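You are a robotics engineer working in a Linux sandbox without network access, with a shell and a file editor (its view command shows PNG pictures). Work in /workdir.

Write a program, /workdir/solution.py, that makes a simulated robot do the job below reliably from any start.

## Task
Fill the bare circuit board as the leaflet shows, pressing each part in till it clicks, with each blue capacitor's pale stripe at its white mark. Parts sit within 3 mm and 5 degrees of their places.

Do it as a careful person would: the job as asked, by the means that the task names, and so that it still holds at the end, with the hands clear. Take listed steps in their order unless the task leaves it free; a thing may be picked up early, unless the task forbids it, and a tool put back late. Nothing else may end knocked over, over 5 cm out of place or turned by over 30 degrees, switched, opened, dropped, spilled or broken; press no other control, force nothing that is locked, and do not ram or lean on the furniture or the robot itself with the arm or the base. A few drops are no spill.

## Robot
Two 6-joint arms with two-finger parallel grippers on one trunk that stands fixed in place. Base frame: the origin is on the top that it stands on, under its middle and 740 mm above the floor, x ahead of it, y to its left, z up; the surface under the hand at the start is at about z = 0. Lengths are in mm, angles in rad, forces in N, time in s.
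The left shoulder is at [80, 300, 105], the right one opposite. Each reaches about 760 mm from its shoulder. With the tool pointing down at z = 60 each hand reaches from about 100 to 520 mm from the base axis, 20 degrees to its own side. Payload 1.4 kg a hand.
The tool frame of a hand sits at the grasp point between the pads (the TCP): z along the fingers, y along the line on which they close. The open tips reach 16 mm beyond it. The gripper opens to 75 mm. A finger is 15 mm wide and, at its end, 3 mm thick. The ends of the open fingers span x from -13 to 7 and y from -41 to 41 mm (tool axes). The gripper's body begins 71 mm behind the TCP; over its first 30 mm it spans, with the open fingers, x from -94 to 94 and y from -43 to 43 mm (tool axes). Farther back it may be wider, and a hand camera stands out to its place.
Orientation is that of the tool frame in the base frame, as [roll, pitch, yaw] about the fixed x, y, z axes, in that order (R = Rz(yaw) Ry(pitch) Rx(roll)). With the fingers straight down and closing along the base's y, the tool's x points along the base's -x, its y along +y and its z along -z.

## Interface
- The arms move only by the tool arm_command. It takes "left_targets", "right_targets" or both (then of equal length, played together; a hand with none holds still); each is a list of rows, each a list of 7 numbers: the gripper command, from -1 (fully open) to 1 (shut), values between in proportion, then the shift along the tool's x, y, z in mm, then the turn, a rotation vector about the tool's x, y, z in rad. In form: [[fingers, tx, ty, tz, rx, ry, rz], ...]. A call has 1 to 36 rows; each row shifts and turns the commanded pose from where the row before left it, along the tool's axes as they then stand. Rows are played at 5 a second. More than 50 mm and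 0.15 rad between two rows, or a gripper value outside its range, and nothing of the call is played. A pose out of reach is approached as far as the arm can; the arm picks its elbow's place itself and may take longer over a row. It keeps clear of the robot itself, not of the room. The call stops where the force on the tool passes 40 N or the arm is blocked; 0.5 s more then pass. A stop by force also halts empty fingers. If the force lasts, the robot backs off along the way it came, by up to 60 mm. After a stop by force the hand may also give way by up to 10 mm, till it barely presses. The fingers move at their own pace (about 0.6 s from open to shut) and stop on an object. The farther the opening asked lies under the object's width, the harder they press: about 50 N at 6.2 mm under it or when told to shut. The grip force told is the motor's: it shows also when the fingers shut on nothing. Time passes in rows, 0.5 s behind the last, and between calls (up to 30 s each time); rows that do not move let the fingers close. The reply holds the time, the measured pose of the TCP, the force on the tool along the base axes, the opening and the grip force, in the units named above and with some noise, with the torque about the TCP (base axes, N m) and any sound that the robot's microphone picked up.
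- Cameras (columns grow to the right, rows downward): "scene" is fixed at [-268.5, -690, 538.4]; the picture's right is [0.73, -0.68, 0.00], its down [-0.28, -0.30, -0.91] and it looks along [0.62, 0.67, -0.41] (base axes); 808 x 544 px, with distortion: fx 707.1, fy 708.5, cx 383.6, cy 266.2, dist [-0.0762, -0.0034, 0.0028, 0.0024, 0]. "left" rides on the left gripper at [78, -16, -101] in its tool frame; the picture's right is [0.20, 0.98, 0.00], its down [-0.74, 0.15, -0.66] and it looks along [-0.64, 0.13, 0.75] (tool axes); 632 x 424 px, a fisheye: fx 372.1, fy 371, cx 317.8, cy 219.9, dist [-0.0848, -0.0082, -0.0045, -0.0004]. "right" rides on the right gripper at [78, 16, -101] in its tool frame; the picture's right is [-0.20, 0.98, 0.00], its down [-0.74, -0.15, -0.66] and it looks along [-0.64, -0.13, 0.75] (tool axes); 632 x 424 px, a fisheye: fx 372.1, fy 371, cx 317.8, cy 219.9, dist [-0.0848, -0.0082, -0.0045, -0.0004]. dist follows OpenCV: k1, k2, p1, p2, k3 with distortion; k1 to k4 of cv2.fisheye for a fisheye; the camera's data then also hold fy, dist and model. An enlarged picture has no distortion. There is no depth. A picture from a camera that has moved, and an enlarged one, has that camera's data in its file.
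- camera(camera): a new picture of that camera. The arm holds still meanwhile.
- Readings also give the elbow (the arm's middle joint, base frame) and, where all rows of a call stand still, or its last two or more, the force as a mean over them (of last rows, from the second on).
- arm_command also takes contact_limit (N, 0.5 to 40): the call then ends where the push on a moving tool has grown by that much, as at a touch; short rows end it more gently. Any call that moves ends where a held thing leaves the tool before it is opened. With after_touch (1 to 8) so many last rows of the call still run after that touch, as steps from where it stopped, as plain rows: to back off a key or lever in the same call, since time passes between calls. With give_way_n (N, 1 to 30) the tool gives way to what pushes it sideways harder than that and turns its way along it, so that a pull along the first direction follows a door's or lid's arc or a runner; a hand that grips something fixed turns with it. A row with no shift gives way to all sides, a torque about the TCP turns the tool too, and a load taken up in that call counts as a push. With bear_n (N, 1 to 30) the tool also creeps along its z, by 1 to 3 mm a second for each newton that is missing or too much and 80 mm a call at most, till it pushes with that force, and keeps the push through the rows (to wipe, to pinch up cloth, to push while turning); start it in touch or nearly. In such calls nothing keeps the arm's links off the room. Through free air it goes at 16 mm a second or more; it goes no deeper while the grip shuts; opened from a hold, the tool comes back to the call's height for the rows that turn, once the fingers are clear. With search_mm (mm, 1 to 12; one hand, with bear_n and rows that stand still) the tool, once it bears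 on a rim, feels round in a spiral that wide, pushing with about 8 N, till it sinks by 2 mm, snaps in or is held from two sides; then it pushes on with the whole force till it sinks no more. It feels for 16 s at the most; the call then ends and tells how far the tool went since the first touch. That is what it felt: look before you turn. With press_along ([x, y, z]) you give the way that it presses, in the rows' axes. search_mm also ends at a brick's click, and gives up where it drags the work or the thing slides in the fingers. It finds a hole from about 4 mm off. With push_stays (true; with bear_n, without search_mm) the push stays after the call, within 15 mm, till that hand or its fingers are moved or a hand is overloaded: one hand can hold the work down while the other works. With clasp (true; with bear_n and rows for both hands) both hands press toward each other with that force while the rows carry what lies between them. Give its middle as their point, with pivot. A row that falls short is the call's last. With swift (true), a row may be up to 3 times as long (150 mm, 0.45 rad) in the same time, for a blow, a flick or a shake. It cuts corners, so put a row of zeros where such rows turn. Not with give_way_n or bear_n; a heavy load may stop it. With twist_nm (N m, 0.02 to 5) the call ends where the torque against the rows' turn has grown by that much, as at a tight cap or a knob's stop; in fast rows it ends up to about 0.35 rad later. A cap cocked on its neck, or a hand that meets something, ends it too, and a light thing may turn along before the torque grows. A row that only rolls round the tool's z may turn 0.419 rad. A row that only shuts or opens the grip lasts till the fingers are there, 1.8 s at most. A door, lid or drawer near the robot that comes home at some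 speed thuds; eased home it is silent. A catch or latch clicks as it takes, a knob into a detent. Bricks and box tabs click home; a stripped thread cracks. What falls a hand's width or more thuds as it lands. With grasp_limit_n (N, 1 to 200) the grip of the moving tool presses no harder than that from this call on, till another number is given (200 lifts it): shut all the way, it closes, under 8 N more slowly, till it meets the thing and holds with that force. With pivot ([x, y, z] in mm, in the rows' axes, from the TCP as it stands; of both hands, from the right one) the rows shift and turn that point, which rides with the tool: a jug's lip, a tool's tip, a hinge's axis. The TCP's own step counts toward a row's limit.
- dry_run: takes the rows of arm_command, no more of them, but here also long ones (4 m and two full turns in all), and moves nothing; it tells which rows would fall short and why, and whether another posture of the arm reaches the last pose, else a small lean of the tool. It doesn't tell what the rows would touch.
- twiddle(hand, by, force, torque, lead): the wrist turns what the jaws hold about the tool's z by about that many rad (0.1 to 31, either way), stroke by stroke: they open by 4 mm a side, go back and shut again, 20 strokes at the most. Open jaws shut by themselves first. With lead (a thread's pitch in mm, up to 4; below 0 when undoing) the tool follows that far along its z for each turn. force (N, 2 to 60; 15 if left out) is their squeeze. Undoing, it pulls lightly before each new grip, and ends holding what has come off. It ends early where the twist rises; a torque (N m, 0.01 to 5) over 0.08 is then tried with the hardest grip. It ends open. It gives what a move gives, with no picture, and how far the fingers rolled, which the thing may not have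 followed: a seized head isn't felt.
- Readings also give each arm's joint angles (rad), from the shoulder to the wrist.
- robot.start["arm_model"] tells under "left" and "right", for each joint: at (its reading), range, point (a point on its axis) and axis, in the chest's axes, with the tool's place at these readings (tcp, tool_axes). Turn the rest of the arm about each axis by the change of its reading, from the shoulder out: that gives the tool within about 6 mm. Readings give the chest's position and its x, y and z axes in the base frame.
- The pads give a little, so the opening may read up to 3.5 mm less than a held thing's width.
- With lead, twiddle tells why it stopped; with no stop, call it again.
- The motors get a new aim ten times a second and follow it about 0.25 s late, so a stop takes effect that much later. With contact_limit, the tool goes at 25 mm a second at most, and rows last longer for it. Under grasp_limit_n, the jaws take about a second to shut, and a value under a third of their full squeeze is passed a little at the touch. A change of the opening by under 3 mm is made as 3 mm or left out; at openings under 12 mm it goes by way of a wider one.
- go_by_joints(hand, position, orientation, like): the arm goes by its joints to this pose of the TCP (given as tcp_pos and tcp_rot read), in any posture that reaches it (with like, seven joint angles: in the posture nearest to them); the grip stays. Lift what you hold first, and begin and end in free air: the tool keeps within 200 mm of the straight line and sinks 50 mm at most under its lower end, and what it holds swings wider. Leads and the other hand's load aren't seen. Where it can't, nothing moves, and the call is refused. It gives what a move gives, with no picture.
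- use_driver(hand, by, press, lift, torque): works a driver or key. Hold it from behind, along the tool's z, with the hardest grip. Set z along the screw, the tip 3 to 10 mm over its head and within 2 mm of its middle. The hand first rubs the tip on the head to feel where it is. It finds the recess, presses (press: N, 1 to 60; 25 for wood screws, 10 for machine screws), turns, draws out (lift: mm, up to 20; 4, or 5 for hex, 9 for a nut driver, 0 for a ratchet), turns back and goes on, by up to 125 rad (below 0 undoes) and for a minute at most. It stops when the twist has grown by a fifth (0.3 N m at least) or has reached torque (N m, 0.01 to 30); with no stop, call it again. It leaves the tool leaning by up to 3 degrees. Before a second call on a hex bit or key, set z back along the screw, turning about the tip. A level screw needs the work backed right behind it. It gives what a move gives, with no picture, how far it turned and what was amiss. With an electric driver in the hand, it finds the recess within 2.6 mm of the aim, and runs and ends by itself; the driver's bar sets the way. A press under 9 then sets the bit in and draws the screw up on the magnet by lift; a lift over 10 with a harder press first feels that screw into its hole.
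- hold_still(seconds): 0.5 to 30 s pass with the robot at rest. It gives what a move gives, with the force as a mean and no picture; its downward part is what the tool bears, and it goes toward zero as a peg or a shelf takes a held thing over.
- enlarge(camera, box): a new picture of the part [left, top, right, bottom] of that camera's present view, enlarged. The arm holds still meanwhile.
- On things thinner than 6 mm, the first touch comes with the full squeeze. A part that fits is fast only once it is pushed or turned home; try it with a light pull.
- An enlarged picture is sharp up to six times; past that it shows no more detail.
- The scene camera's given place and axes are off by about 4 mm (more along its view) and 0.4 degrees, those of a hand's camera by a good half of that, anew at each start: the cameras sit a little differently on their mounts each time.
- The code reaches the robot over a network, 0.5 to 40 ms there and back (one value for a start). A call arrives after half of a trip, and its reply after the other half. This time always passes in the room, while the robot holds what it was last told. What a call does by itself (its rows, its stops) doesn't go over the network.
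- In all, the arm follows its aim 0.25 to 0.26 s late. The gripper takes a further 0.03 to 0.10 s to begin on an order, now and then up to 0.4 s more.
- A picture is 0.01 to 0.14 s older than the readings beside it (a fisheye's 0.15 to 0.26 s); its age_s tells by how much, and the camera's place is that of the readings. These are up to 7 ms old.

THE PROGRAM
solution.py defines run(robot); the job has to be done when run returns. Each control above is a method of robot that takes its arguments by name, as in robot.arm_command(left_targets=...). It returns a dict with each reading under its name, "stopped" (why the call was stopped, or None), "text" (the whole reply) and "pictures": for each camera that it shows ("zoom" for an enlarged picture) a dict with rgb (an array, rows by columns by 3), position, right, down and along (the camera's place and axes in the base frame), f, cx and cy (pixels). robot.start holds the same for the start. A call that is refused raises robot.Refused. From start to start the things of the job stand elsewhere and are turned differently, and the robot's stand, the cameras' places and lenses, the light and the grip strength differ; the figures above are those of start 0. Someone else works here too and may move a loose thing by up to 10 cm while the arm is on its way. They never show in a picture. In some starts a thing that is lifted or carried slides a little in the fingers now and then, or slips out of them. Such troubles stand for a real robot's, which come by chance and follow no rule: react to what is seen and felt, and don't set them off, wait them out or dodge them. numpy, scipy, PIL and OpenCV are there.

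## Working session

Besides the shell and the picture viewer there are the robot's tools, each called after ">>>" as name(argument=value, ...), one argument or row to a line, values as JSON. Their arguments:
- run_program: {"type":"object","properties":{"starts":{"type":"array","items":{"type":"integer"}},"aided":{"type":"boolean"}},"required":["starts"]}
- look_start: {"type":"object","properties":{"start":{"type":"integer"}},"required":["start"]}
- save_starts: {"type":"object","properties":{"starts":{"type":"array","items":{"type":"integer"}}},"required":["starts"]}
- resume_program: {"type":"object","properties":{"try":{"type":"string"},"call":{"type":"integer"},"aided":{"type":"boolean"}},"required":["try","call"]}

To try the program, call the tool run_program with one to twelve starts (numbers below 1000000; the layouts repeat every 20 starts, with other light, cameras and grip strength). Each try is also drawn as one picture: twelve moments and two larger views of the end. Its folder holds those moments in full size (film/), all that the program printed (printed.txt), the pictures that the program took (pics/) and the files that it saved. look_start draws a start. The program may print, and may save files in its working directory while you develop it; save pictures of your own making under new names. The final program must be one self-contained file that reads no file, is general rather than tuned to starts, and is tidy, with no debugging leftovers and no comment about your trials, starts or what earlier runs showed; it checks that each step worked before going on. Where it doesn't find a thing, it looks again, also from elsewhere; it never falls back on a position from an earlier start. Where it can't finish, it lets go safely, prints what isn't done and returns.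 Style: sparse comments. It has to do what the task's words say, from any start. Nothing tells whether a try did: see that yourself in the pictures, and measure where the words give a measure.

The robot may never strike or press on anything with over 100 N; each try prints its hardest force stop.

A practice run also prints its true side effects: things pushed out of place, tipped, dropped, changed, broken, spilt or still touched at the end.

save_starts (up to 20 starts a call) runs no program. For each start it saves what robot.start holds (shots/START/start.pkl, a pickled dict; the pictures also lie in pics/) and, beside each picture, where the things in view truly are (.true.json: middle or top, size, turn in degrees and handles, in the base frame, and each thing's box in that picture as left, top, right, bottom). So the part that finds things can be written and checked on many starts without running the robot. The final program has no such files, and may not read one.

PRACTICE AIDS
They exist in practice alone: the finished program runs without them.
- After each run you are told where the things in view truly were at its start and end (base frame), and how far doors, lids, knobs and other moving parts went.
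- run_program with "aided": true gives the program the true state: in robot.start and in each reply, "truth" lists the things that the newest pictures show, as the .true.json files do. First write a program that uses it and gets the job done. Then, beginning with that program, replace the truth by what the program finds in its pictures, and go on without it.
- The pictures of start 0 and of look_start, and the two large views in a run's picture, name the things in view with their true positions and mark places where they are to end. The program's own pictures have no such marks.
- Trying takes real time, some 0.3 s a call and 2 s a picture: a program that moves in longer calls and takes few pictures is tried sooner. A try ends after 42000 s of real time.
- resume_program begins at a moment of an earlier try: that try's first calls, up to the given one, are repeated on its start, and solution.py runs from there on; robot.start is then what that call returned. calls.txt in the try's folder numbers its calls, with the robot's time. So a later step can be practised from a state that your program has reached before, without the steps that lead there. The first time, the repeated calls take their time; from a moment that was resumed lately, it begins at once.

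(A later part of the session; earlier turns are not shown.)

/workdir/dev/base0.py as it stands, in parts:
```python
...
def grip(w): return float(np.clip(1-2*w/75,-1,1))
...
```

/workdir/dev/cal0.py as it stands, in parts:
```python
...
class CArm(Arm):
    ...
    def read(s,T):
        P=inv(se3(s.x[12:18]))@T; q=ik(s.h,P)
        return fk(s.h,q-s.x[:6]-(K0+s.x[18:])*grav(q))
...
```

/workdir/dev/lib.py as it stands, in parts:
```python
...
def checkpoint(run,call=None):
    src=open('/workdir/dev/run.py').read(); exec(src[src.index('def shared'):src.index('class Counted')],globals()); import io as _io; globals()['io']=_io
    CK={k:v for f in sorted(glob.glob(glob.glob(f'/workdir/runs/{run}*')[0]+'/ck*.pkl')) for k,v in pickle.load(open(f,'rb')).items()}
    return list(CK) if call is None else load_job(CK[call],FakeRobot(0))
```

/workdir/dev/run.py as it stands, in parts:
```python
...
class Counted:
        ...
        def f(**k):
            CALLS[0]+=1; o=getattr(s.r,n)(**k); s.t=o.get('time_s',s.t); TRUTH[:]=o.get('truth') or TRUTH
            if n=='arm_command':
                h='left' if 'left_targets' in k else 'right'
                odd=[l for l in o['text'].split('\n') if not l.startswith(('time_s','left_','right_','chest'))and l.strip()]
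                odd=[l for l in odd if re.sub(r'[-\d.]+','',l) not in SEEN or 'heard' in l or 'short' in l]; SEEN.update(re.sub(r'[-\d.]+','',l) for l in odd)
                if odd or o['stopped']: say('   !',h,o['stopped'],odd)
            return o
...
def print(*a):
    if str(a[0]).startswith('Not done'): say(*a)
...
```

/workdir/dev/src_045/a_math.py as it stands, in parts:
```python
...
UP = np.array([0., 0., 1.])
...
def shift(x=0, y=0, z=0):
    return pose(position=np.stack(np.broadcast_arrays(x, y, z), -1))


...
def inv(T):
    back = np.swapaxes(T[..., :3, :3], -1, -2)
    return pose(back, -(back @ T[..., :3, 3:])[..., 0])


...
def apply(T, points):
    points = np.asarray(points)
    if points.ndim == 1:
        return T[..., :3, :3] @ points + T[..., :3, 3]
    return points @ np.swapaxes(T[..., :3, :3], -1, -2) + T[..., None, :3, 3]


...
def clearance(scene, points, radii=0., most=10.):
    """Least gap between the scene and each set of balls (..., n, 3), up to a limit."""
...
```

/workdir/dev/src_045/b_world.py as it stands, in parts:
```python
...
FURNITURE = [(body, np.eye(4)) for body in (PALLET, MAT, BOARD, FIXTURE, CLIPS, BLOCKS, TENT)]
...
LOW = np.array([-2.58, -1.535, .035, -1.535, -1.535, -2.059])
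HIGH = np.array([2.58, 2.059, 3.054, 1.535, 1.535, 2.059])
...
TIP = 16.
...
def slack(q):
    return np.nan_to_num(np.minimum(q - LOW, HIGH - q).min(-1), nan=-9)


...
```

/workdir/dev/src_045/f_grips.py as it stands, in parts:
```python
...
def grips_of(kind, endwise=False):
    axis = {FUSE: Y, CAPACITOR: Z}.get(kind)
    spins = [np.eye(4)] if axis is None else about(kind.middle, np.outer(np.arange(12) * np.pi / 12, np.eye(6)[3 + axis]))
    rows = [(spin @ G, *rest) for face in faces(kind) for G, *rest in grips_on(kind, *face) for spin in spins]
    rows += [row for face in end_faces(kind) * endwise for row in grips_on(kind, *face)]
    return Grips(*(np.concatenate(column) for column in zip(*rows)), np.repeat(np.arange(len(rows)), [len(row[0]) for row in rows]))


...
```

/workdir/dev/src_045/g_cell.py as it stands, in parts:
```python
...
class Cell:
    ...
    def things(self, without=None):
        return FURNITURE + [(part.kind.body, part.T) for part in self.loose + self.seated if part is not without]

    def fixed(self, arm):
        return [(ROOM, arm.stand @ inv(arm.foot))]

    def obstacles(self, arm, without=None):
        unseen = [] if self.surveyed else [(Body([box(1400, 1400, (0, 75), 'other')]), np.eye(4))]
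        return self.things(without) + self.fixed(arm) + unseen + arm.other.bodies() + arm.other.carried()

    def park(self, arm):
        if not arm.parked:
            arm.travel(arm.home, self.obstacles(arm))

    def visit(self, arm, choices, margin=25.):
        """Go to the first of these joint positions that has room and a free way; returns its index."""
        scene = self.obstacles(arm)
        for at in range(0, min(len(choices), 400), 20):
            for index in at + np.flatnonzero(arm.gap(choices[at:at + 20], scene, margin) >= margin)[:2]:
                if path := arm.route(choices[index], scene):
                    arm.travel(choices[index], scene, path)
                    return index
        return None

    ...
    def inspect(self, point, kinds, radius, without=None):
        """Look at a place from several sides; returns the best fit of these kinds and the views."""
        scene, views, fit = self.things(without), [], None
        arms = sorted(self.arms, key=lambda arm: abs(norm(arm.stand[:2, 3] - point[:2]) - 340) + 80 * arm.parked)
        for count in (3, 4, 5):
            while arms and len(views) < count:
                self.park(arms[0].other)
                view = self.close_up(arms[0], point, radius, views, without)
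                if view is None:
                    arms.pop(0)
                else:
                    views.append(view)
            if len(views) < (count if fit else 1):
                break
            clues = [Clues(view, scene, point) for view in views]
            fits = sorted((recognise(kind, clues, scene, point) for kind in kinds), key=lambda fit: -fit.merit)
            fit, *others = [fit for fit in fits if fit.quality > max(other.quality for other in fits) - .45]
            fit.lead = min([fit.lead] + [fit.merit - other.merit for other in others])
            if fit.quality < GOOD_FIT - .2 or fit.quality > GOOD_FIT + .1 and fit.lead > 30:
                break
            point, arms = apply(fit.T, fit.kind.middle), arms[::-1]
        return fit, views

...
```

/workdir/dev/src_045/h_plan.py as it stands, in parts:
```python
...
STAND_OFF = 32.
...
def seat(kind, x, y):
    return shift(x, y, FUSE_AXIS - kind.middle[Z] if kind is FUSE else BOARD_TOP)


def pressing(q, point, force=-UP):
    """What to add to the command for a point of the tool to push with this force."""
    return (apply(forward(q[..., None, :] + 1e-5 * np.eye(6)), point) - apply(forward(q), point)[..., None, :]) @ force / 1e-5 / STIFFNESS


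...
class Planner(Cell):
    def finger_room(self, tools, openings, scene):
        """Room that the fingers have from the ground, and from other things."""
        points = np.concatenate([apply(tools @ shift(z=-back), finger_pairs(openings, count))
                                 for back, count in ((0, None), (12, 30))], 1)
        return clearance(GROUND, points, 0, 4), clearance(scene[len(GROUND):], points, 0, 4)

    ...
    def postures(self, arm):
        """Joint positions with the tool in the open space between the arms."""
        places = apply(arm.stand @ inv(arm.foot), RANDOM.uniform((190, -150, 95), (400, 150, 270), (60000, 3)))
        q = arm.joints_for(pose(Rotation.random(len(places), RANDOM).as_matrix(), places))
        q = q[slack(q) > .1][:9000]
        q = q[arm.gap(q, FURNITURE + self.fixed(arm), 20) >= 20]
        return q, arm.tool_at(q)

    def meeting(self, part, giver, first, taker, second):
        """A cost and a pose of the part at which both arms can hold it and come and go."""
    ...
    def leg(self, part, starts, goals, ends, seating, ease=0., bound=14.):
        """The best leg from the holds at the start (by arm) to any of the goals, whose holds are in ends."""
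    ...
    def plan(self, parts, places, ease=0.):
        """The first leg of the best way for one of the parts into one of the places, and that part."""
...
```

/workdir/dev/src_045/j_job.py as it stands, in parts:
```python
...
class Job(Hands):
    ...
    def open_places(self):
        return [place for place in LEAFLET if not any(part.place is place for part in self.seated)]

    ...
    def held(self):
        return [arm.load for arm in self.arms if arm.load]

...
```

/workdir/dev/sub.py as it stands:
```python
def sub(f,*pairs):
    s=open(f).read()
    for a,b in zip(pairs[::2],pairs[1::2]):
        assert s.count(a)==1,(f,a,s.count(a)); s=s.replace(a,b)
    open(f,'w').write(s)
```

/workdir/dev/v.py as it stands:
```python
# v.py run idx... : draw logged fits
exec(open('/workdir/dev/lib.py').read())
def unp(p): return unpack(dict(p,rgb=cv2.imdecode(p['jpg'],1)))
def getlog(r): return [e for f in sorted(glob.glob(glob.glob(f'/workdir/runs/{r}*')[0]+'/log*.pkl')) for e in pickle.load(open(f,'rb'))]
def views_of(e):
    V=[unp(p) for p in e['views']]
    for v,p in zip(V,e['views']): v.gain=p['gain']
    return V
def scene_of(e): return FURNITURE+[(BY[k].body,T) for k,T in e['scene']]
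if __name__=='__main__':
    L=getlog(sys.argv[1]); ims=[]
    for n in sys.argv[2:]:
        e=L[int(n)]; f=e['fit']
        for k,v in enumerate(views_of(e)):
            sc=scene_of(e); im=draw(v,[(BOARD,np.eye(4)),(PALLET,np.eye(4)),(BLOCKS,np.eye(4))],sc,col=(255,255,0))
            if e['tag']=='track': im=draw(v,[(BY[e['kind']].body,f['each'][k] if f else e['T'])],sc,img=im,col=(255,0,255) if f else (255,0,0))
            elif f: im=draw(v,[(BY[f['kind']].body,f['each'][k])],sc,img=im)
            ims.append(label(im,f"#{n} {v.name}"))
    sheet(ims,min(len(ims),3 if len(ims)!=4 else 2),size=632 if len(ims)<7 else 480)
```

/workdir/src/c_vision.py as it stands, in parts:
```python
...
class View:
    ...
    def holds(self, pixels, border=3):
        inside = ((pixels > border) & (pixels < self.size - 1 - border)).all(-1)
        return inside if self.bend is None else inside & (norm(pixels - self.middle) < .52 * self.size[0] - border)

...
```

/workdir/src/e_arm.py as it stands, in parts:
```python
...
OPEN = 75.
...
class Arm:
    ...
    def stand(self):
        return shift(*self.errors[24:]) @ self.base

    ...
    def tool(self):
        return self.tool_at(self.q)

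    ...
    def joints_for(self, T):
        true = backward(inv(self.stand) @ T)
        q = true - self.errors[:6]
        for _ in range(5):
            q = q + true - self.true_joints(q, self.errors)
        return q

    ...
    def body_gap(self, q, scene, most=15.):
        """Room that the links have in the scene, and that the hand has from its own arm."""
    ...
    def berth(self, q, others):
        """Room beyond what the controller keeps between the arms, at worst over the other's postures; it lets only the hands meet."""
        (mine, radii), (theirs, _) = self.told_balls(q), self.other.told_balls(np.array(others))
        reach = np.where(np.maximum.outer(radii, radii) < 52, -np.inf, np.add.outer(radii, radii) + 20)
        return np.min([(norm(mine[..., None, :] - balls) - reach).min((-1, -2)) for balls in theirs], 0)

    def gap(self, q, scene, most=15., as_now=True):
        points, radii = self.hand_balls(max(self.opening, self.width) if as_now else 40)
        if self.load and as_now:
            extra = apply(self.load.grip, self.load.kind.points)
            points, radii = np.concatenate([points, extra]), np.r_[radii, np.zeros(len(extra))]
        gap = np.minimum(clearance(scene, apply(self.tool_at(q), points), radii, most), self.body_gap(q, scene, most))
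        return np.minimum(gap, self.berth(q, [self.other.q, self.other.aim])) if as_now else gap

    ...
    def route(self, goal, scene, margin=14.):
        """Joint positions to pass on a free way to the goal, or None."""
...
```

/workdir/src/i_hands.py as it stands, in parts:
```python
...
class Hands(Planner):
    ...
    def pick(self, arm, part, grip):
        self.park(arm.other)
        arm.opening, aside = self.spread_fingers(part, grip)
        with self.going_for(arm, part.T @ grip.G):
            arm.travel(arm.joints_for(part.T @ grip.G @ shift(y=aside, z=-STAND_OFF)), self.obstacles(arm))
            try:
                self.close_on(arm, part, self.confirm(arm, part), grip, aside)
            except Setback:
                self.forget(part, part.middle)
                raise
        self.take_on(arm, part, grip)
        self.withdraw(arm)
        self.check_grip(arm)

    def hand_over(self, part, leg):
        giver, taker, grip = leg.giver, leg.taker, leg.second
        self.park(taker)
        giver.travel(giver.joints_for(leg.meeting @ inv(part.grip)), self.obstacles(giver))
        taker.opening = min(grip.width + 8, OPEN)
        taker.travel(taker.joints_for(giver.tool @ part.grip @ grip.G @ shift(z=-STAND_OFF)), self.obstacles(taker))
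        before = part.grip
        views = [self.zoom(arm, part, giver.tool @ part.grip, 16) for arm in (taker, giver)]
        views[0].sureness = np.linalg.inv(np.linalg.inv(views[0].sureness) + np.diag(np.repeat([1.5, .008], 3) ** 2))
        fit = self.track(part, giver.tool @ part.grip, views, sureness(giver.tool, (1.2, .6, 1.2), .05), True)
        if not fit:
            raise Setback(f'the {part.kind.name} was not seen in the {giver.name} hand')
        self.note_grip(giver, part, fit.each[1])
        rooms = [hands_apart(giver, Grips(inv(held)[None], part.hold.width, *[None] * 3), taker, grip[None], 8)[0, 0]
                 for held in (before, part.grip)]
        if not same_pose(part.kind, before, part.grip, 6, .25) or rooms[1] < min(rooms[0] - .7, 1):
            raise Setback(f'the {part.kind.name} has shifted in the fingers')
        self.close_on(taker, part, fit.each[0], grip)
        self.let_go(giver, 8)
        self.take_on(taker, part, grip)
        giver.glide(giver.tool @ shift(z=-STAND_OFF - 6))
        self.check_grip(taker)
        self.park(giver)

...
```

View /workdir/runs/045_start218/film.png

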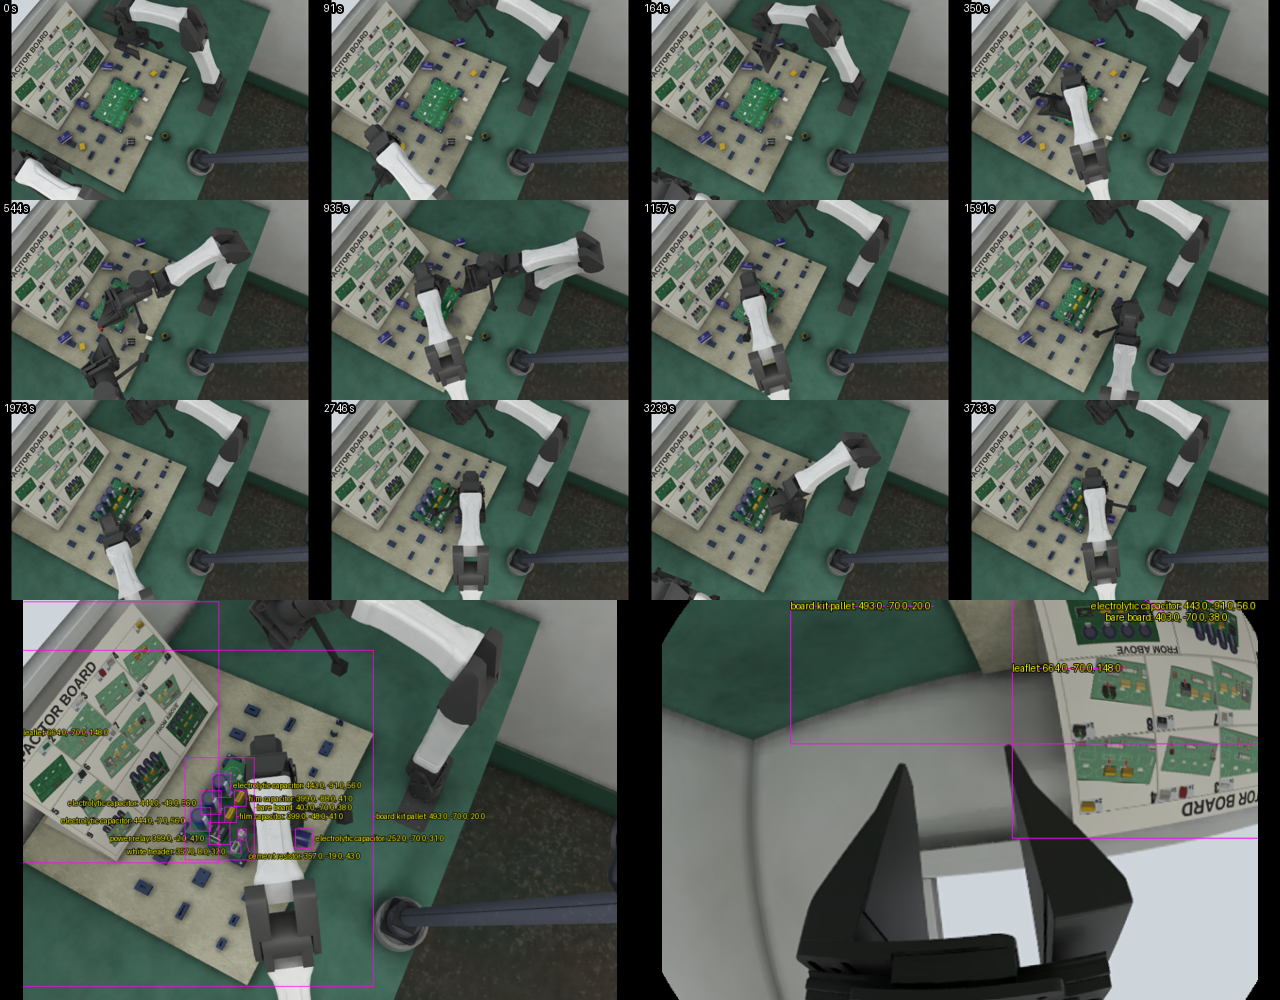

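```bash
cd /workdir && cat dev/why.py; cat src/f_grips.py; awk '$1>=770 && $1<=1060' runs/045_start218/trace.txt | grep "plan\|SETB" | cut -c1-120
```

```text
__name__='x'; exec(open('/workdir/dev/v.py').read())
np.set_printoptions(precision=2,suppress=True,linewidth=200)
def why(self,arm,part,ease):
    grips=grips_of(part.kind,ease>0); tools=part.T@grips.G; lean=np.arccos(np.clip(-tools[:,Z,Z],-1,1)); k=lean<1.1
    grips,tools,lean=grips[k],tools[k],lean[k]
    q=arm.joints_for(tools); off=arm.joints_for(tools@shift(z=-STAND_OFF)); spare=np.minimum(slack(q),slack(off))
    scene=self.things(part); ground,room=self.finger_room(tools,grips.width+5-2*ease,scene)
    fit=(ground>.9-ease)&(room>1-ease); k=fit&(spare>.06-.035*ease)
    print(arm.name,ease,'n',len(grips),'fingers',fit.sum(),'reach',k.sum(),end=' ')
    if not k.any(): print(); return
    grips,tools,lean,q,off,spare,ground,room=(v[k] for v in (grips,tools,lean,q,off,spare,ground,room))
    body=np.minimum(clearance(scene,apply(tools,arm.palm_balls[:,:3]),arm.palm_balls[:,3],15),arm.body_gap(q,scene+self.fixed(arm)))
    body2=arm.body_gap(off,scene+self.fixed(arm))
    apart=np.minimum(self.elbow_room(arm,q),self.elbow_room(arm,off)); be=np.minimum(arm.berth(q,[arm.other.home]),arm.berth(off,[arm.other.home]))
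    print('body',(body>6-3*ease).sum(),'apart',((body>6-3*ease)&(apart>14-10*ease)).sum())
    for w in dict.fromkeys(grips.way):
        i=np.flatnonzero(grips.way==w); i=i[np.argmax(np.minimum(np.minimum(body,body2),apart)[i])]
        print('   way',w,f'w{grips.width[i]:.0f} cost{grips.cost[i]:.1f} lean{lean[i]:.2f} body{body[i]:.0f}/{body2[i]:.0f} apart{apart[i]:.0f} berth{be[i]:.0f} spare{spare[i]:.2f} g{ground[i]:.1f} r{room[i]:.1f}',q[i])
if len(sys.argv)>3:
    job=checkpoint(sys.argv[1],int(sys.argv[2]))
    for part in job.loose:
        if sys.argv[3] in part.kind.name:
            print(part.T)
            for arm in job.arms:
                for ease in (0,1.4): why(job,arm,part,ease)


# ---------------------------------------------------------------- grips

class Grips:
    """Holds on a part: the tool's pose in its frame, the width, a cost, the offset from the pins' axis, and the way it is turned."""

    def __init__(self, G, width, cost, askew, way):
        self.G, self.width, self.cost, self.askew, self.way = G, width, cost, askew, way

    def __getitem__(self, index):
        return Grips(*(values[index] for values in vars(self).values()))

    def __len__(self):
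        return len(self.G)

    def dearer(self, extra):
        grips = Grips(self.G, self.width, self.cost + extra, self.askew, self.way)
        return grips[np.argsort(grips.cost)[:np.isfinite(grips.cost).sum()]]

    def by_way(self, most):
        return [self[self.way == way] for way in list(dict.fromkeys(self.way))[:most]]


def faces(kind):
    """Where the pads can bear: closing axis, its span, the patch along the other axes, its worth, and the fingers' lowest z."""
    half, height = kind.size[:2] / 2, kind.size[Z]
    return {FUSE: [(X, (-5, 5), (-9, 9), (4, 6), 4, -99)],
            CAPACITOR: [(X, (-16, 16), (-1, 1), (1, 49), 4, -99)],
            RECTIFIER: [(X, (-2.3, 7.5), (-15, 15), (21, 32), 1, 22.5), (X, (-7.2, 7.5), (-15, 15), (0, 21), .5, -99),
                        (Y, (-15, 15), (-2.3, 7.5), (0, 32), 1, -99)],
            CHOKE: [(X, (-6.5, 6.5), (-10, 10), (14, 33), .7, 6), (Y, (-16.5, 16.5), (-5, 5), (17, 21), 3.5, -99)],
            }.get(kind, [(axis, (-half[axis], half[axis]), (-half[1 - axis], half[1 - axis]), (0, height), 1, -99) for axis in (X, Y)])


def end_faces(kind):
    """The same for taking a part by its ends, where its sides can't be got at."""
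    return {FUSE: [(Y, (-19, 19), (-2, 2), (3, 7), 2, -99)],
            CHOKE: [(Z, (0, 35.5), (-4, 4), (-3, 3), .6, -99)],
            }.get(kind, [(Z, (-PIN, kind.size[Z]), (x - 1.5, x + 1.5), (y - 1.5, y + 1.5), 3.2, -99)
                         for x, y in kind.pins[:1 if kind is RECTIFIER else 3]])


def grips_on(kind, axis, span, across, up, worth, floor):
    patch = grid([np.mean(span)], *(np.arange(low + .5, high) for low, high in (across, up)))
    patch = patch[:, [(0, 1, 2), (1, 0, 2), (1, 2, 0)][axis]]
    closing = pose(position=patch.mean(0)) @ [turn(Z, np.pi / 2), np.eye(4), turn(X, np.pi / 2)][axis] @ FLIP
    step = 1.5 if kind.size.max() < 26 else 3.
    offsets = grid(np.arange(-6, 7) * step, [0], np.arange(12.5 + 6 * step, -2, -step / (2 if kind is FUSE else 1)))
    for flip, lean in grid((0, np.pi), np.arange(24) * np.pi / 12):
        base = closing @ turn(Z, flip) @ turn(Y, lean)
        x, _, z = np.moveaxis(apply(inv(base), patch) + offsets[:, None], -1, 0)
        inside = (z < TIP - 1) & (z > -8) & (x < 5.5) & (x > finger_section(z)[0] + 1)
        area, G = inside.sum(1) * worth, base @ pose(position=-offsets)
        keep = (area > 26) & (apply(G, FINGER_POINTS)[..., Z].min(1) > floor)
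        centre = inside[keep] @ patch / inside[keep].sum(1)[:, None]
        depth = -apply(inv(G[keep]), kind.bulk.corners)[..., Z].min(1)
        cost = (1.2 * np.log(np.maximum(140 / area[keep], 1)) + (norm(centre - kind.middle) / 22) ** 2
                + np.clip(depth - 8, 0, 30) / 25 + .01 * np.abs(offsets[keep, X]))
        yield G[keep], np.full(keep.sum(), np.ptp(span)), cost, np.abs(centre[:, int(axis == X)])


@functools.cache
def grips_of(kind, endwise=False):
    axis = {FUSE: Y, CAPACITOR: Z}.get(kind)
    spins = [np.eye(4)] if axis is None else about(kind.middle, np.outer(np.arange(12) * np.pi / 12, np.eye(6)[3 + axis]))
    rows = [(spin @ G, *rest) for face in faces(kind) for G, *rest in grips_on(kind, *face) for spin in spins]
    rows += [row for face in end_faces(kind) * endwise for row in grips_on(kind, *face)]
    return Grips(*(np.concatenate(column) for column in zip(*rows)), np.repeat(np.arange(len(rows)), [len(row[0]) for row in rows]))


def pokes_on(kind):
    """Ways to set the shut fingertips on the top of a part."""
    G = np.array([shift(z=kind.size[Z]) @ turn(Z, spin) @ FLIP @ turn(Y, lean) @ shift(x=5 * np.sign(lean), z=-TIP)
                  for spin, lean in grid(np.arange(8) * np.pi / 4, (-.4, -.2, 0, .2, .4))])
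    return Grips(G, *np.zeros((4, len(G))))


def hands_apart(giver, first, taker, second, opening):
    """Room between two hands on one part, while the second comes in open and closes and the first backs off."""
    gaps = []
    for G, width in zip(first.G, first.width):
        hand = giver.hand_bodies(G, width)
        fingers = [apply(second.G @ shift(z=-back), finger_pairs(second.width + wider))
                   for back, wider in ((0, 0), (0, opening), (12, opening))]
        gap = clearance(hand, np.concatenate(fingers, 1), 0, 4)
        gap = np.minimum(gap, clearance(giver.hand_bodies(G @ shift(z=-12), width + 8)[:2], fingers[0], 0, 4))
        gaps.append(np.minimum(gap, clearance(hand, apply(second.G, taker.palm_balls[:, :3]), taker.palm_balls[:, 3] + 6, 4)))
    return np.array(gaps)
781 plan capacitor 0 rl 2.6 6s
794 plan capacitor 0.7 rl 2.3 1s
795 SETBACK the left arm has no free way
798 plan capacitor 0.7 rl 2.3 1s
799 SETBACK the left arm has no free way
802 plan capacitor 0.7 rl 2.3 1s
803 SETBACK the left arm has no free way
813 plan capacitor 0 rl 2.5 5s
827 plan capacitor 0.7 rl 1.9 1s
844 plan capacitor 0.7 l 0.8 1s
872 plan capacitor 0 rl 3.4 2s
884 plan capacitor 0.7 rl 2.5 1s
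901 plan capacitor 0.7 l 1.2 1s
932 plan capacitor 0 l>put 1.4 5s
946 plan capacitor 0.7 l>put 0.3 2s
953 plan capacitor 0 rl 4.8 2s
968 plan capacitor 0.7 rl 4.4 0s
985 plan capacitor 0.7 l 2.9 1s
1008 plan capacitor 0 None 13s
1008 plan capacitor 0.7 None 17s
1008 plan capacitor 1.4 None 24s
1008 SETBACK there is no way to handle the capacitor
1032 plan capacitor 0 None 32s
1032 plan capacitor 0.7 None 43s
1032 plan capacitor 1.4 None 50s
1032 SETBACK there is no way to handle the capacitor
1050 plan capacitor 0 None 35s
1050 plan capacitor 0.7 None 35s
1050 plan capacitor 1.4 None 49s
1050 SETBACK there is no way to handle the capacitor
```

```bash
cd /workdir && cat > dev/whyseat.py <<'E'
__name__='x'; exec(open('/workdir/dev/v.py').read())
np.set_printoptions(precision=2,suppress=True,linewidth=200)
job=checkpoint(sys.argv[1],int(sys.argv[2]))
part=(job.held or job.loose)[0]; kind=part.kind
print([p.place[1:] for p in job.seated if p.kind is kind],len(job.mishaps))
for arm in job.arms: print(arm.name,arm.errors[:6]*57.3,arm.stand[:3,3])
for place in job.open_places():
  for arm in job.arms:
    for ease in (0,.7,1.4):
        T=seat(*place); grips=grips_of(kind); tools=T@grips.G; lean=np.arccos(np.clip(-tools[:,Z,Z],-1,1))
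        k=(lean<.56+.1*ease)&(grips.askew<2.2+2*ease)&(np.abs(tools[:,Z,Y])<.1); grips,tools,lean=grips[k],tools[k],lean[k]
        q=arm.joints_for(tools); off=arm.joints_for(shift(z=16)@tools); spare=np.minimum(slack(q),slack(off)); s2=slack(q+30*pressing(q,TIP*UP))+.03
        scene=job.things(part); room=job.finger_room(tools,grips.width+5-2*ease,scene)[1]
        body=np.minimum(clearance(scene,apply(tools,arm.palm_balls[:,:3]),arm.palm_balls[:,3],15),arm.body_gap(q,scene+job.fixed(arm)))
        r=spare>.06-.035*ease; r2=r&(s2>.06-.035*ease); f=room>1-ease; b=body>6-3*ease
        H=job.holds(arm,part,T,grips_of(kind),True,ease)
        print(place[1:],arm.name,ease,len(grips),'reach',r.sum(),r2.sum(),'room',f.sum(),'both',(r2&f).sum(),'body',(r2&f&b).sum(),'holds',len(H),H.cost[:1])
        if ease==1.4:
            for w in dict.fromkeys(grips.way[f&b&(spare>-.15)]):
                i=np.flatnonzero((grips.way==w)&f&b); i=i[np.argmax(np.minimum(spare,s2)[i])]
                print('   ',w,f'lean{lean[i]:.2f} spare{spare[i]:.3f} {s2[i]:.3f} room{room[i]:.1f} body{body[i]:.0f} z{tools[i,Z,3]:.0f}',tools[i,:3,Y],q[i])
print(LOW,HIGH)
E
python dev/whyseat.py 045_start218 1008
```

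```text
[(41, 63), (41, 21), (41, -21)] 1
left [-0.5   0.13 -0.24  4.27 -0.61 -0.78] [-342.55  371.56  105.1 ]
right [ 0.25  0.37  0.13  0.55 -0.92  1.73] [-343.25 -226.63  105.1 ]
(41, -63) left 0 10632 reach 107 107 room 5978 both 0 body 0 holds 0 []
(41, -63) left 0.7 10632 reach 108 108 room 7039 both 0 body 0 holds 0 []
(41, -63) left 1.4 10632 reach 130 130 room 7479 both 0 body 0 holds 0 []
    30 lean0.52 spare-0.057 -0.017 room-0.1 body12 z53 [-0. -1.  0.] [-1.07  0.87  1.03  0.89  0.46 -2.12]
(41, -63) right 0 10632 reach 4569 4569 room 5978 both 2669 body 2669 holds 1371 [0.35]
(41, -63) right 0.7 10632 reach 4806 4806 room 7039 both 3183 body 3177 holds 1591 [0.35]
(41, -63) right 1.4 10632 reach 5061 5061 room 7479 both 3520 body 3516 holds 1706 [0.35]
    0 lean0.00 spare0.223 0.370 room4.0 body15 z60 [-1.  0.  0.] [0.46 0.63 1.25 1.25 0.03 1.08]
    1 lean0.00 spare0.240 0.355 room3.4 body15 z60 [-0.97 -0.26  0.  ] [0.46 0.6  1.3  1.23 0.03 1.33]
    2 lean0.00 spare0.247 0.329 room0.7 body15 z62 [-0.87 -0.5   0.  ] [0.48 0.57 1.33 1.23 0.03 1.58]
    3 lean0.00 spare0.212 0.245 room0.9 body15 z72 [-0.71 -0.71  0.  ] [0.47 0.53 1.36 1.24 0.03 1.85]
    4 lean0.00 spare-0.027 0.006 room-0.2 body15 z90 [-0.5  -0.87  0.  ] [0.5  0.46 1.39 1.28 0.03 2.09]
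    11 lean0.00 spare-0.109 -0.080 room4.0 body15 z90 [ 0.97 -0.26  0.  ] [ 0.3   0.45  1.41  1.27  0.02 -2.17]
    12 lean0.26 spare0.030 0.293 room2.8 body15 z64 [-1.  0.  0.] [ 0.54  0.78  1.05  1.44 -0.2   0.98]
    13 lean0.26 spare0.123 0.312 room1.6 body15 z73 [-0.97 -0.26  0.  ] [ 0.56  0.68  1.18  1.35 -0.22  1.22]
    14 lean0.26 spare0.255 0.359 room1.0 body15 z73 [-0.87 -0.5   0.  ] [ 0.57  0.58  1.35  1.22 -0.24  1.49]
    15 lean0.26 spare0.316 0.344 room-0.3 body15 z88 [-0.71 -0.71  0.  ] [ 0.6   0.47  1.46  1.16 -0.23  1.73]
    16 lean0.26 spare0.048 0.082 room0.2 body15 z91 [-0.5  -0.87  0.  ] [ 0.58  0.36  1.59  1.05 -0.21  2.01]
    23 lean0.26 spare-0.023 0.005 room4.0 body15 z67 [ 0.97 -0.26  0.  ] [ 0.2   0.36  1.7   0.95  0.26 -2.08]
    25 lean0.52 spare-0.074 0.224 room1.3 body15 z89 [-0.97 -0.26  0.  ] [ 0.66  0.82  1.    1.54 -0.45  1.08]
    26 lean0.52 spare0.173 0.348 room0.7 body15 z92 [-0.87 -0.5   0.  ] [ 0.69  0.63  1.29  1.3  -0.49  1.35]
    27 lean0.52 spare0.405 0.446 room0.9 body15 z94 [-0.71 -0.71  0.  ] [ 0.69  0.46  1.55  1.07 -0.49  1.64]
    28 lean0.52 spare0.104 0.139 room0.1 body15 z94 [-0.5  -0.87  0.  ] [ 0.68  0.31  1.77  0.85 -0.46  1.95]
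    35 lean0.52 spare0.037 0.065 room4.0 body15 z78 [ 0.97 -0.26  0.  ] [ 0.1   0.3   1.86  0.77  0.51 -2.02]
    264 lean0.52 spare0.508 0.518 room0.8 body15 z52 [-1.  0.  0.] [0.27 0.47 1.54 0.97 0.53 1.23]
    265 lean0.52 spare0.297 0.383 room0.8 body15 z52 [-0.97 -0.26  0.  ] [0.26 0.57 1.38 1.18 0.55 1.53]
    266 lean0.52 spare0.080 0.243 room0.8 body15 z52 [-0.87 -0.5   0.  ] [0.27 0.68 1.21 1.39 0.53 1.83]
    267 lean0.52 spare-0.122 -0.001 room0.9 body15 z56 [-0.71 -0.71  0.  ] [0.29 0.77 1.04 1.59 0.48 2.09]
    276 lean0.26 spare0.379 0.440 room3.7 body15 z55 [-1.  0.  0.] [0.36 0.53 1.41 1.1  0.27 1.16]
    277 lean0.26 spare0.287 0.367 room0.7 body15 z55 [-0.97 -0.26  0.  ] [0.36 0.57 1.35 1.19 0.29 1.43]
    278 lean0.26 spare0.191 0.291 room2.2 body15 z57 [-0.87 -0.5   0.  ] [0.38 0.6  1.29 1.28 0.29 1.68]
    279 lean0.26 spare0.092 0.124 room2.1 body15 z56 [-0.71 -0.71  0.  ] [0.37 0.64 1.23 1.37 0.27 1.97]
    280 lean0.26 spare-0.139 -0.107 room0.3 body15 z88 [-0.5  -0.87  0.  ] [0.4  0.63 1.12 1.54 0.24 2.2 ]
    288 lean0.00 spare0.166 0.196 room4.0 body15 z62 [1. 0. 0.] [ 0.29  0.51  1.43  1.19  0.02 -1.89]
    289 lean0.00 spare0.263 0.341 room4.0 body15 z60 [0.97 0.26 0.  ] [ 0.28  0.57  1.36  1.21  0.02 -1.63]
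    290 lean0.00 spare0.240 0.346 room1.9 body15 z60 [0.87 0.5  0.  ] [ 0.33  0.61  1.29  1.23  0.02 -1.41]
    291 lean0.00 spare0.210 0.351 room1.7 body15 z60 [0.71 0.71 0.  ] [ 0.32  0.65  1.22  1.26  0.02 -1.14]
    292 lean0.00 spare0.178 0.348 room-0.3 body15 z60 [0.5  0.87 0.  ] [ 0.33  0.7   1.14  1.29  0.02 -0.89]
    293 lean0.00 spare0.182 0.373 room1.1 body15 z62 [0.26 0.97 0.  ] [ 0.36  0.67  1.17  1.29  0.02 -0.66]
    294 lean0.00 spare0.183 0.391 room-0.2 body15 z60 [0. 1. 0.] [ 0.38  0.69  1.15  1.29  0.02 -0.41]
    295 lean0.00 spare0.165 0.382 room1.3 body15 z62 [-0.26  0.97  0.  ] [ 0.39  0.7   1.13  1.31  0.02 -0.17]
    296 lean0.00 spare0.127 0.348 room1.5 body15 z72 [-0.5   0.87  0.  ] [0.41 0.7  1.09 1.34 0.02 0.08]
    297 lean0.00 spare0.170 0.382 room0.9 body15 z62 [-0.71  0.71  0.  ] [0.42 0.69 1.14 1.3  0.03 0.33]
    298 lean0.00 spare0.180 0.377 room2.5 body15 z62 [-0.87  0.5   0.  ] [0.44 0.68 1.16 1.29 0.03 0.57]
    299 lean0.00 spare0.206 0.381 room3.4 body15 z60 [-0.97  0.26  0.  ] [0.45 0.66 1.21 1.27 0.03 0.82]
    300 lean0.26 spare0.267 0.296 room4.0 body15 z67 [1. 0. 0.] [ 0.18  0.47  1.55  1.07  0.28 -1.79]
    301 lean0.26 spare0.307 0.412 room4.0 body15 z58 [0.97 0.26 0.  ] [ 0.18  0.59  1.4   1.17  0.28 -1.52]
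    302 lean0.26 spare0.171 0.348 room1.5 body15 z62 [0.87 0.5  0.  ] [ 0.22  0.68  1.23  1.3   0.27 -1.3 ]
    303 lean0.26 spare0.027 0.283 room0.7 body15 z61 [0.71 0.71 0.  ] [ 0.24  0.8   1.03  1.44  0.25 -1.04]
    304 lean0.26 spare-0.114 0.211 room-0.3 body15 z62 [0.5  0.87 0.  ] [ 0.27  0.91  0.84  1.58  0.21 -0.81]
    312 lean0.52 spare0.358 0.387 room4.0 body15 z78 [1. 0. 0.] [ 0.08  0.46  1.62  1.    0.54 -1.7 ]
    313 lean0.52 spare0.316 0.482 room1.6 body15 z53 [0.97 0.26 0.  ] [ 0.09  0.66  1.41  1.16  0.54 -1.4 ]
    314 lean0.52 spare0.065 0.336 room1.9 body15 z62 [0.87 0.5  0.  ] [ 0.14  0.8   1.13  1.41  0.51 -1.17]
    552 lean0.52 spare-0.133 -0.062 room4.0 body5 z62 [1. 0. 0.] [ 0.49  0.75  1.04  1.6  -0.43 -2.15]
    553 lean0.52 spare0.058 0.211 room4.0 body3 z61 [0.97 0.26 0.  ] [ 0.5   0.66  1.19  1.41 -0.48 -1.88]
    554 lean0.52 spare0.268 0.346 room0.4 body15 z58 [0.87 0.5  0.  ] [ 0.52  0.57  1.35  1.21 -0.5  -1.6 ]
    555 lean0.52 spare0.464 0.461 room1.3 body15 z62 [0.71 0.71 0.  ] [ 0.49  0.48  1.48  1.01 -0.48 -1.27]
    556 lean0.52 spare0.627 0.554 room0.1 body15 z67 [0.5  0.87 0.  ] [ 0.48  0.41  1.58  0.85 -0.41 -0.98]
    557 lean0.52 spare0.818 0.696 room-0.3 body15 z55 [0.26 0.97 0.  ] [ 0.5   0.31  1.77  0.66 -0.33 -0.73]
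    558 lean0.52 spare0.934 0.770 room0.8 body15 z52 [0. 1. 0.] [ 0.47  0.27  1.85  0.54 -0.21 -0.45]
    559 lean0.52 spare0.990 0.805 room0.8 body15 z52 [-0.26  0.97  0.  ] [ 0.43  0.24  1.89  0.48 -0.06 -0.18]
    560 lean0.52 spare0.994 0.809 room0.8 body15 z52 [-0.5   0.87  0.  ] [0.38 0.24 1.89 0.48 0.09 0.08]
    561 lean0.52 spare0.945 0.783 room0.8 body15 z52 [-0.71  0.71  0.  ] [0.34 0.26 1.86 0.53 0.24 0.35]
    562 lean0.52 spare0.844 0.724 room0.8 body15 z52 [-0.87  0.5   0.  ] [0.31 0.31 1.79 0.63 0.37 0.63]
    563 lean0.52 spare0.695 0.635 room0.8 body15 z52 [-0.97  0.26  0.  ] [0.28 0.38 1.68 0.78 0.47 0.92]
    564 lean0.26 spare0.053 0.083 room4.0 body15 z71 [1. 0. 0.] [ 0.39  0.6   1.23  1.4  -0.22 -2.01]
    565 lean0.26 spare0.183 0.275 room4.0 body15 z61 [0.97 0.26 0.  ] [ 0.39  0.59  1.29  1.29 -0.24 -1.74]
    566 lean0.26 spare0.272 0.345 room-0.4 body15 z57 [0.87 0.5  0.  ] [ 0.42  0.57  1.34  1.2  -0.24 -1.5 ]
    567 lean0.26 spare0.350 0.402 room1.4 body15 z59 [0.71 0.71 0.  ] [ 0.4   0.55  1.36  1.12 -0.22 -1.21]
    568 lean0.26 spare0.412 0.448 room-0.1 body15 z62 [0.5  0.87 0.  ] [ 0.4   0.53  1.38  1.06 -0.19 -0.95]
    569 lean0.26 spare0.511 0.535 room0.3 body15 z58 [0.26 0.97 0.  ] [ 0.43  0.46  1.5   0.96 -0.14 -0.71]
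    570 lean0.26 spare0.570 0.584 room1.0 body15 z55 [0. 1. 0.] [ 0.42  0.45  1.54  0.9  -0.08 -0.44]
    571 lean0.26 spare0.596 0.606 room1.0 body15 z55 [-0.26  0.97  0.  ] [ 0.41  0.44  1.56  0.88 -0.01 -0.18]
    572 lean0.26 spare0.598 0.608 room1.0 body15 z55 [-0.5   0.87  0.  ] [0.4  0.44 1.56 0.88 0.06 0.09]
    573 lean0.26 spare0.575 0.591 room3.7 body15 z55 [-0.71  0.71  0.  ] [0.39 0.45 1.54 0.9  0.12 0.35]
    574 lean0.26 spare0.528 0.556 room3.7 body15 z55 [-0.87  0.5   0.  ] [0.37 0.46 1.51 0.95 0.19 0.62]
    575 lean0.26 spare0.462 0.504 room3.7 body15 z55 [-0.97  0.26  0.  ] [0.37 0.49 1.47 1.01 0.24 0.89]
[-2.58 -1.53  0.04 -1.53 -1.53 -2.06] [2.58 2.06 3.05 1.53 1.53 2.06]
```

```bash
cd /workdir && cat > /tmp/p.py <<'E'
__name__='x'; exec(open('/workdir/dev/v.py').read())
np.set_printoptions(precision=2,suppress=True,linewidth=200)
import time
job=checkpoint('045_start218',1032)
print([a.parked for a in job.arms],[a.q for a in job.arms])
for a in job.arms: print(a.name,len(job.postures(a)[0]))
t=time.time(); leg,p=job.plan(job.loose,job.open_places(),0); print(leg and (leg.cost,leg.giver.name,leg.taker and leg.taker.name,leg.place),time.time()-t)
job=checkpoint('045_start218',1032)
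for a in job.arms: a.q=a.aim=a.home
for a in job.arms: print(a.name,len(job.postures(a)[0]))
t=time.time(); leg,p=job.plan(job.loose,job.open_places(),0); print(leg and (leg.cost,leg.giver.name,leg.taker and leg.taker.name,leg.place),time.time()-t)
E
python /tmp/p.py; grep " plan" runs/045_start218/trace.txt | head -40 | awk '{printf "%s ", $(NF-2)}'
```

```text
[np.False_, np.True_] [array([-0.76,  0.02,  2.14,  0.57, -0.2 ,  1.85]), array([-0.12, -0.04,  1.45,  1.01,  0.01, -0.  ])]
left 6830
right 2127
(np.float64(2.005008834000336), 'left', 'right', (<x.Kind object at 0x7f75d1f7fa50>, 41, -63)) 2.3622963428497314
left 6735
right 6453
(np.float64(1.818351993431663), 'left', 'right', (<x.Kind object at 0x7f75d1f7fa50>, 41, -63)) 1.245241641998291
0 r r rl rl l rl rl l rl rl rl l l>put l>put rl rl l l l l>put l>put rl rl l r>put 0.7 r>put rl rl l rl rl l rl rl l rl rl rl 
```

```bash
cd /workdir && python - <<'E'
exec(open('dev/sub.py').read())
sub('src/h_plan.py',"q = q[arm.gap(q, FURNITURE + self.fixed(arm), 20) >= 20]","q = q[arm.gap(q, FURNITURE + self.fixed(arm), 20, False) >= 20]")
E
cat > /tmp/p.py <<'E'
__name__='x'; exec(open('/workdir/dev/v.py').read())
np.set_printoptions(precision=2,suppress=True,linewidth=200)
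for run,call in (('045_start218',794),('045_start218',798),('043_start202',733),('043_start202',736)):
  for rep in range(3):
    job=checkpoint(run,call); part=job.held[0]
    leg,p=job.plan(job.held,[p for p in job.open_places() if p[0] is part.kind],.7)
    if not leg or not leg.taker: print(run,call,'no handover'); continue
    g,t=leg.giver,leg.taker
    r0=t.parked or t.route(t.home,job.obstacles(t)) or t.route(t.home,job.obstacles(t),8)
    print(run,call,'parked',t.parked,'park',bool(r0),'homegap',t.gap(t.home[None],job.obstacles(t)),end=' ')
    t.q=t.aim=t.home
    q=g.joints_for(leg.meeting@inv(part.grip)); r1=g.route(q,job.obstacles(g)); g.q=g.aim=q
    t.opening=min(leg.second.width+8,OPEN); q2=t.joints_for(g.tool@part.grip@leg.second.G@shift(z=-STAND_OFF))
    r2=t.route(q2,job.obstacles(t)) or t.route(q2,job.obstacles(t),8)
    print('giver',bool(r1),'taker',bool(r2),t.gap(np.array([t.q,q2]),job.obstacles(t)),t.berth(np.array([t.q,q2]),[g.q]),q,q2)
E
python /tmp/p.py
```

```text
045_start218 794 parked True park True homegap [15.] giver True taker True [15.    4.69] [349.21  69.51] [ 0.21 -0.22  2.55  0.5   0.98 -1.63] [-1.27 -0.1   2.07  0.37  0.42  1.31]
045_start218 794 parked True park True homegap [15.] giver True taker True [15.    4.69] [359.34  69.04] [ 0.14 -0.31  2.62  0.74  0.95 -1.43] [-1.42 -0.05  2.09  0.34  0.5   1.51]
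045_start218 794 parked True park True homegap [15.] giver True taker True [15.    4.69] [356.59  68.69] [ 0.18 -0.09  2.44  0.93  0.9  -1.48] [-1.23 -0.08  2.11  0.34  0.18  1.56]
045_start218 798 parked True park True homegap [15.] giver True taker True [15.    4.74] [282.45  70.24] [ 0.45  0.14  2.11  0.72  1.05 -1.61] [-1.16 -0.25  1.99  0.75  0.42  1.53]
045_start218 798 parked True park True homegap [15.] giver True taker True [15.    4.74] [212.75  73.31] [ 0.62  0.67  1.28  0.98  0.78 -1.51] [-0.71 -0.62  2.57  0.18  0.31  1.27]
045_start218 798 parked True park True homegap [15.] giver True taker True [15.    4.74] [289.16  69.85] [ 0.51  0.04  2.22  0.68  0.8  -1.69] [-1.24 -0.43  2.44  0.26  0.45  1.57]
043_start202 733 parked False park False homegap [15.] giver True taker True [15. 15.] [438.02  74.25] [-0.1   0.04  2.12  0.83 -1.06 -1.26] [ 0.75  0.67  1.08  0.99  0.6  -0.76]
043_start202 733 parked False park True homegap [15.] giver True taker True [15.   11.36] [349.33  53.56] [-0.26 -0.21  2.3   0.61 -0.52  1.59] [ 1.03 -0.07  2.41 -0.45 -0.15 -1.05]
043_start202 733 parked False park True homegap [15.] giver True taker True [15.   10.71] [338.81  50.27] [-0.37  0.21  1.82  0.94 -0.56  0.82] [ 1.35  0.05  2.36 -0.32 -0.64  1.56]
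043_start202 736 parked False park True homegap [15.] giver True taker True [15. 15.] [450.18  78.86] [-0.07  0.1   2.13  0.66 -1.16 -1.37] [ 0.77  0.7   0.95  1.04  0.4  -0.74]
043_start202 736 parked False park False homegap [15.] giver True taker True [15.   11.38] [358.57  52.93] [-0.24  0.05  2.16  0.91 -0.84  1.14] [ 1.31 -0.04  2.05  0.37 -0.59 -1.6 ]
043_start202 736 parked False park False homegap [15.] giver True taker True [15.   10.79] [231.37  55.76] [-0.66  0.29  2.03  0.74 -1.    1.38] [ 1.31 -0.4   2.22  0.69 -0.08  1.26]
```

```bash
cd /workdir && grep -n "self.park(" src/*.py && python - <<'E'
exec(open('dev/sub.py').read())
import re
for f in ('src/g_cell.py','src/i_hands.py','src/j_job.py'):
    s=open(f).read()
    s=s.replace('self.park(arm.other)','self.make_room(arm)').replace('self.park(arms[0].other)','self.make_room(arms[0])').replace('self.park(taker)','self.make_room(giver)')
    open(f,'w').write(s)
sub('src/g_cell.py',"""    def visit(self""","""    def make_room(self, arm):
        \"\"\"Park the other arm, if need be after getting out of its way.\"\"\"
        try:
            self.park(arm.other)
        except Setback:
            self.park(arm)
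            self.park(arm.other)

    def visit(self""")
E
grep -n "make_room" src/*.py; dev/mk.sh 0 && python -c "import solution" && cp -r src dev/src_046
```

```text
src/g_cell.py:148:                self.park(arms[0].other)
src/g_cell.py:199:            self.park(arm)
src/i_hands.py:146:        self.park(arm.other)
src/i_hands.py:161:        self.park(taker)
src/i_hands.py:181:        self.park(giver)
src/i_hands.py:184:        self.park(arm.other)
src/i_hands.py:232:            self.park(watcher)
src/i_hands.py:365:        self.park(arm.other)
src/i_hands.py:384:        self.park(arm.other)
src/j_job.py:19:            self.park(arm)
src/j_job.py:34:                self.park(arm.other)
src/g_cell.py:43:    def make_room(self, arm):
src/g_cell.py:156:                self.make_room(arms[0])
src/i_hands.py:146:        self.make_room(arm)
src/i_hands.py:161:        self.make_room(giver)
src/i_hands.py:184:        self.make_room(arm)
src/i_hands.py:365:        self.make_room(arm)
src/i_hands.py:384:        self.make_room(arm)
src/j_job.py:34:                self.make_room(arm)
```

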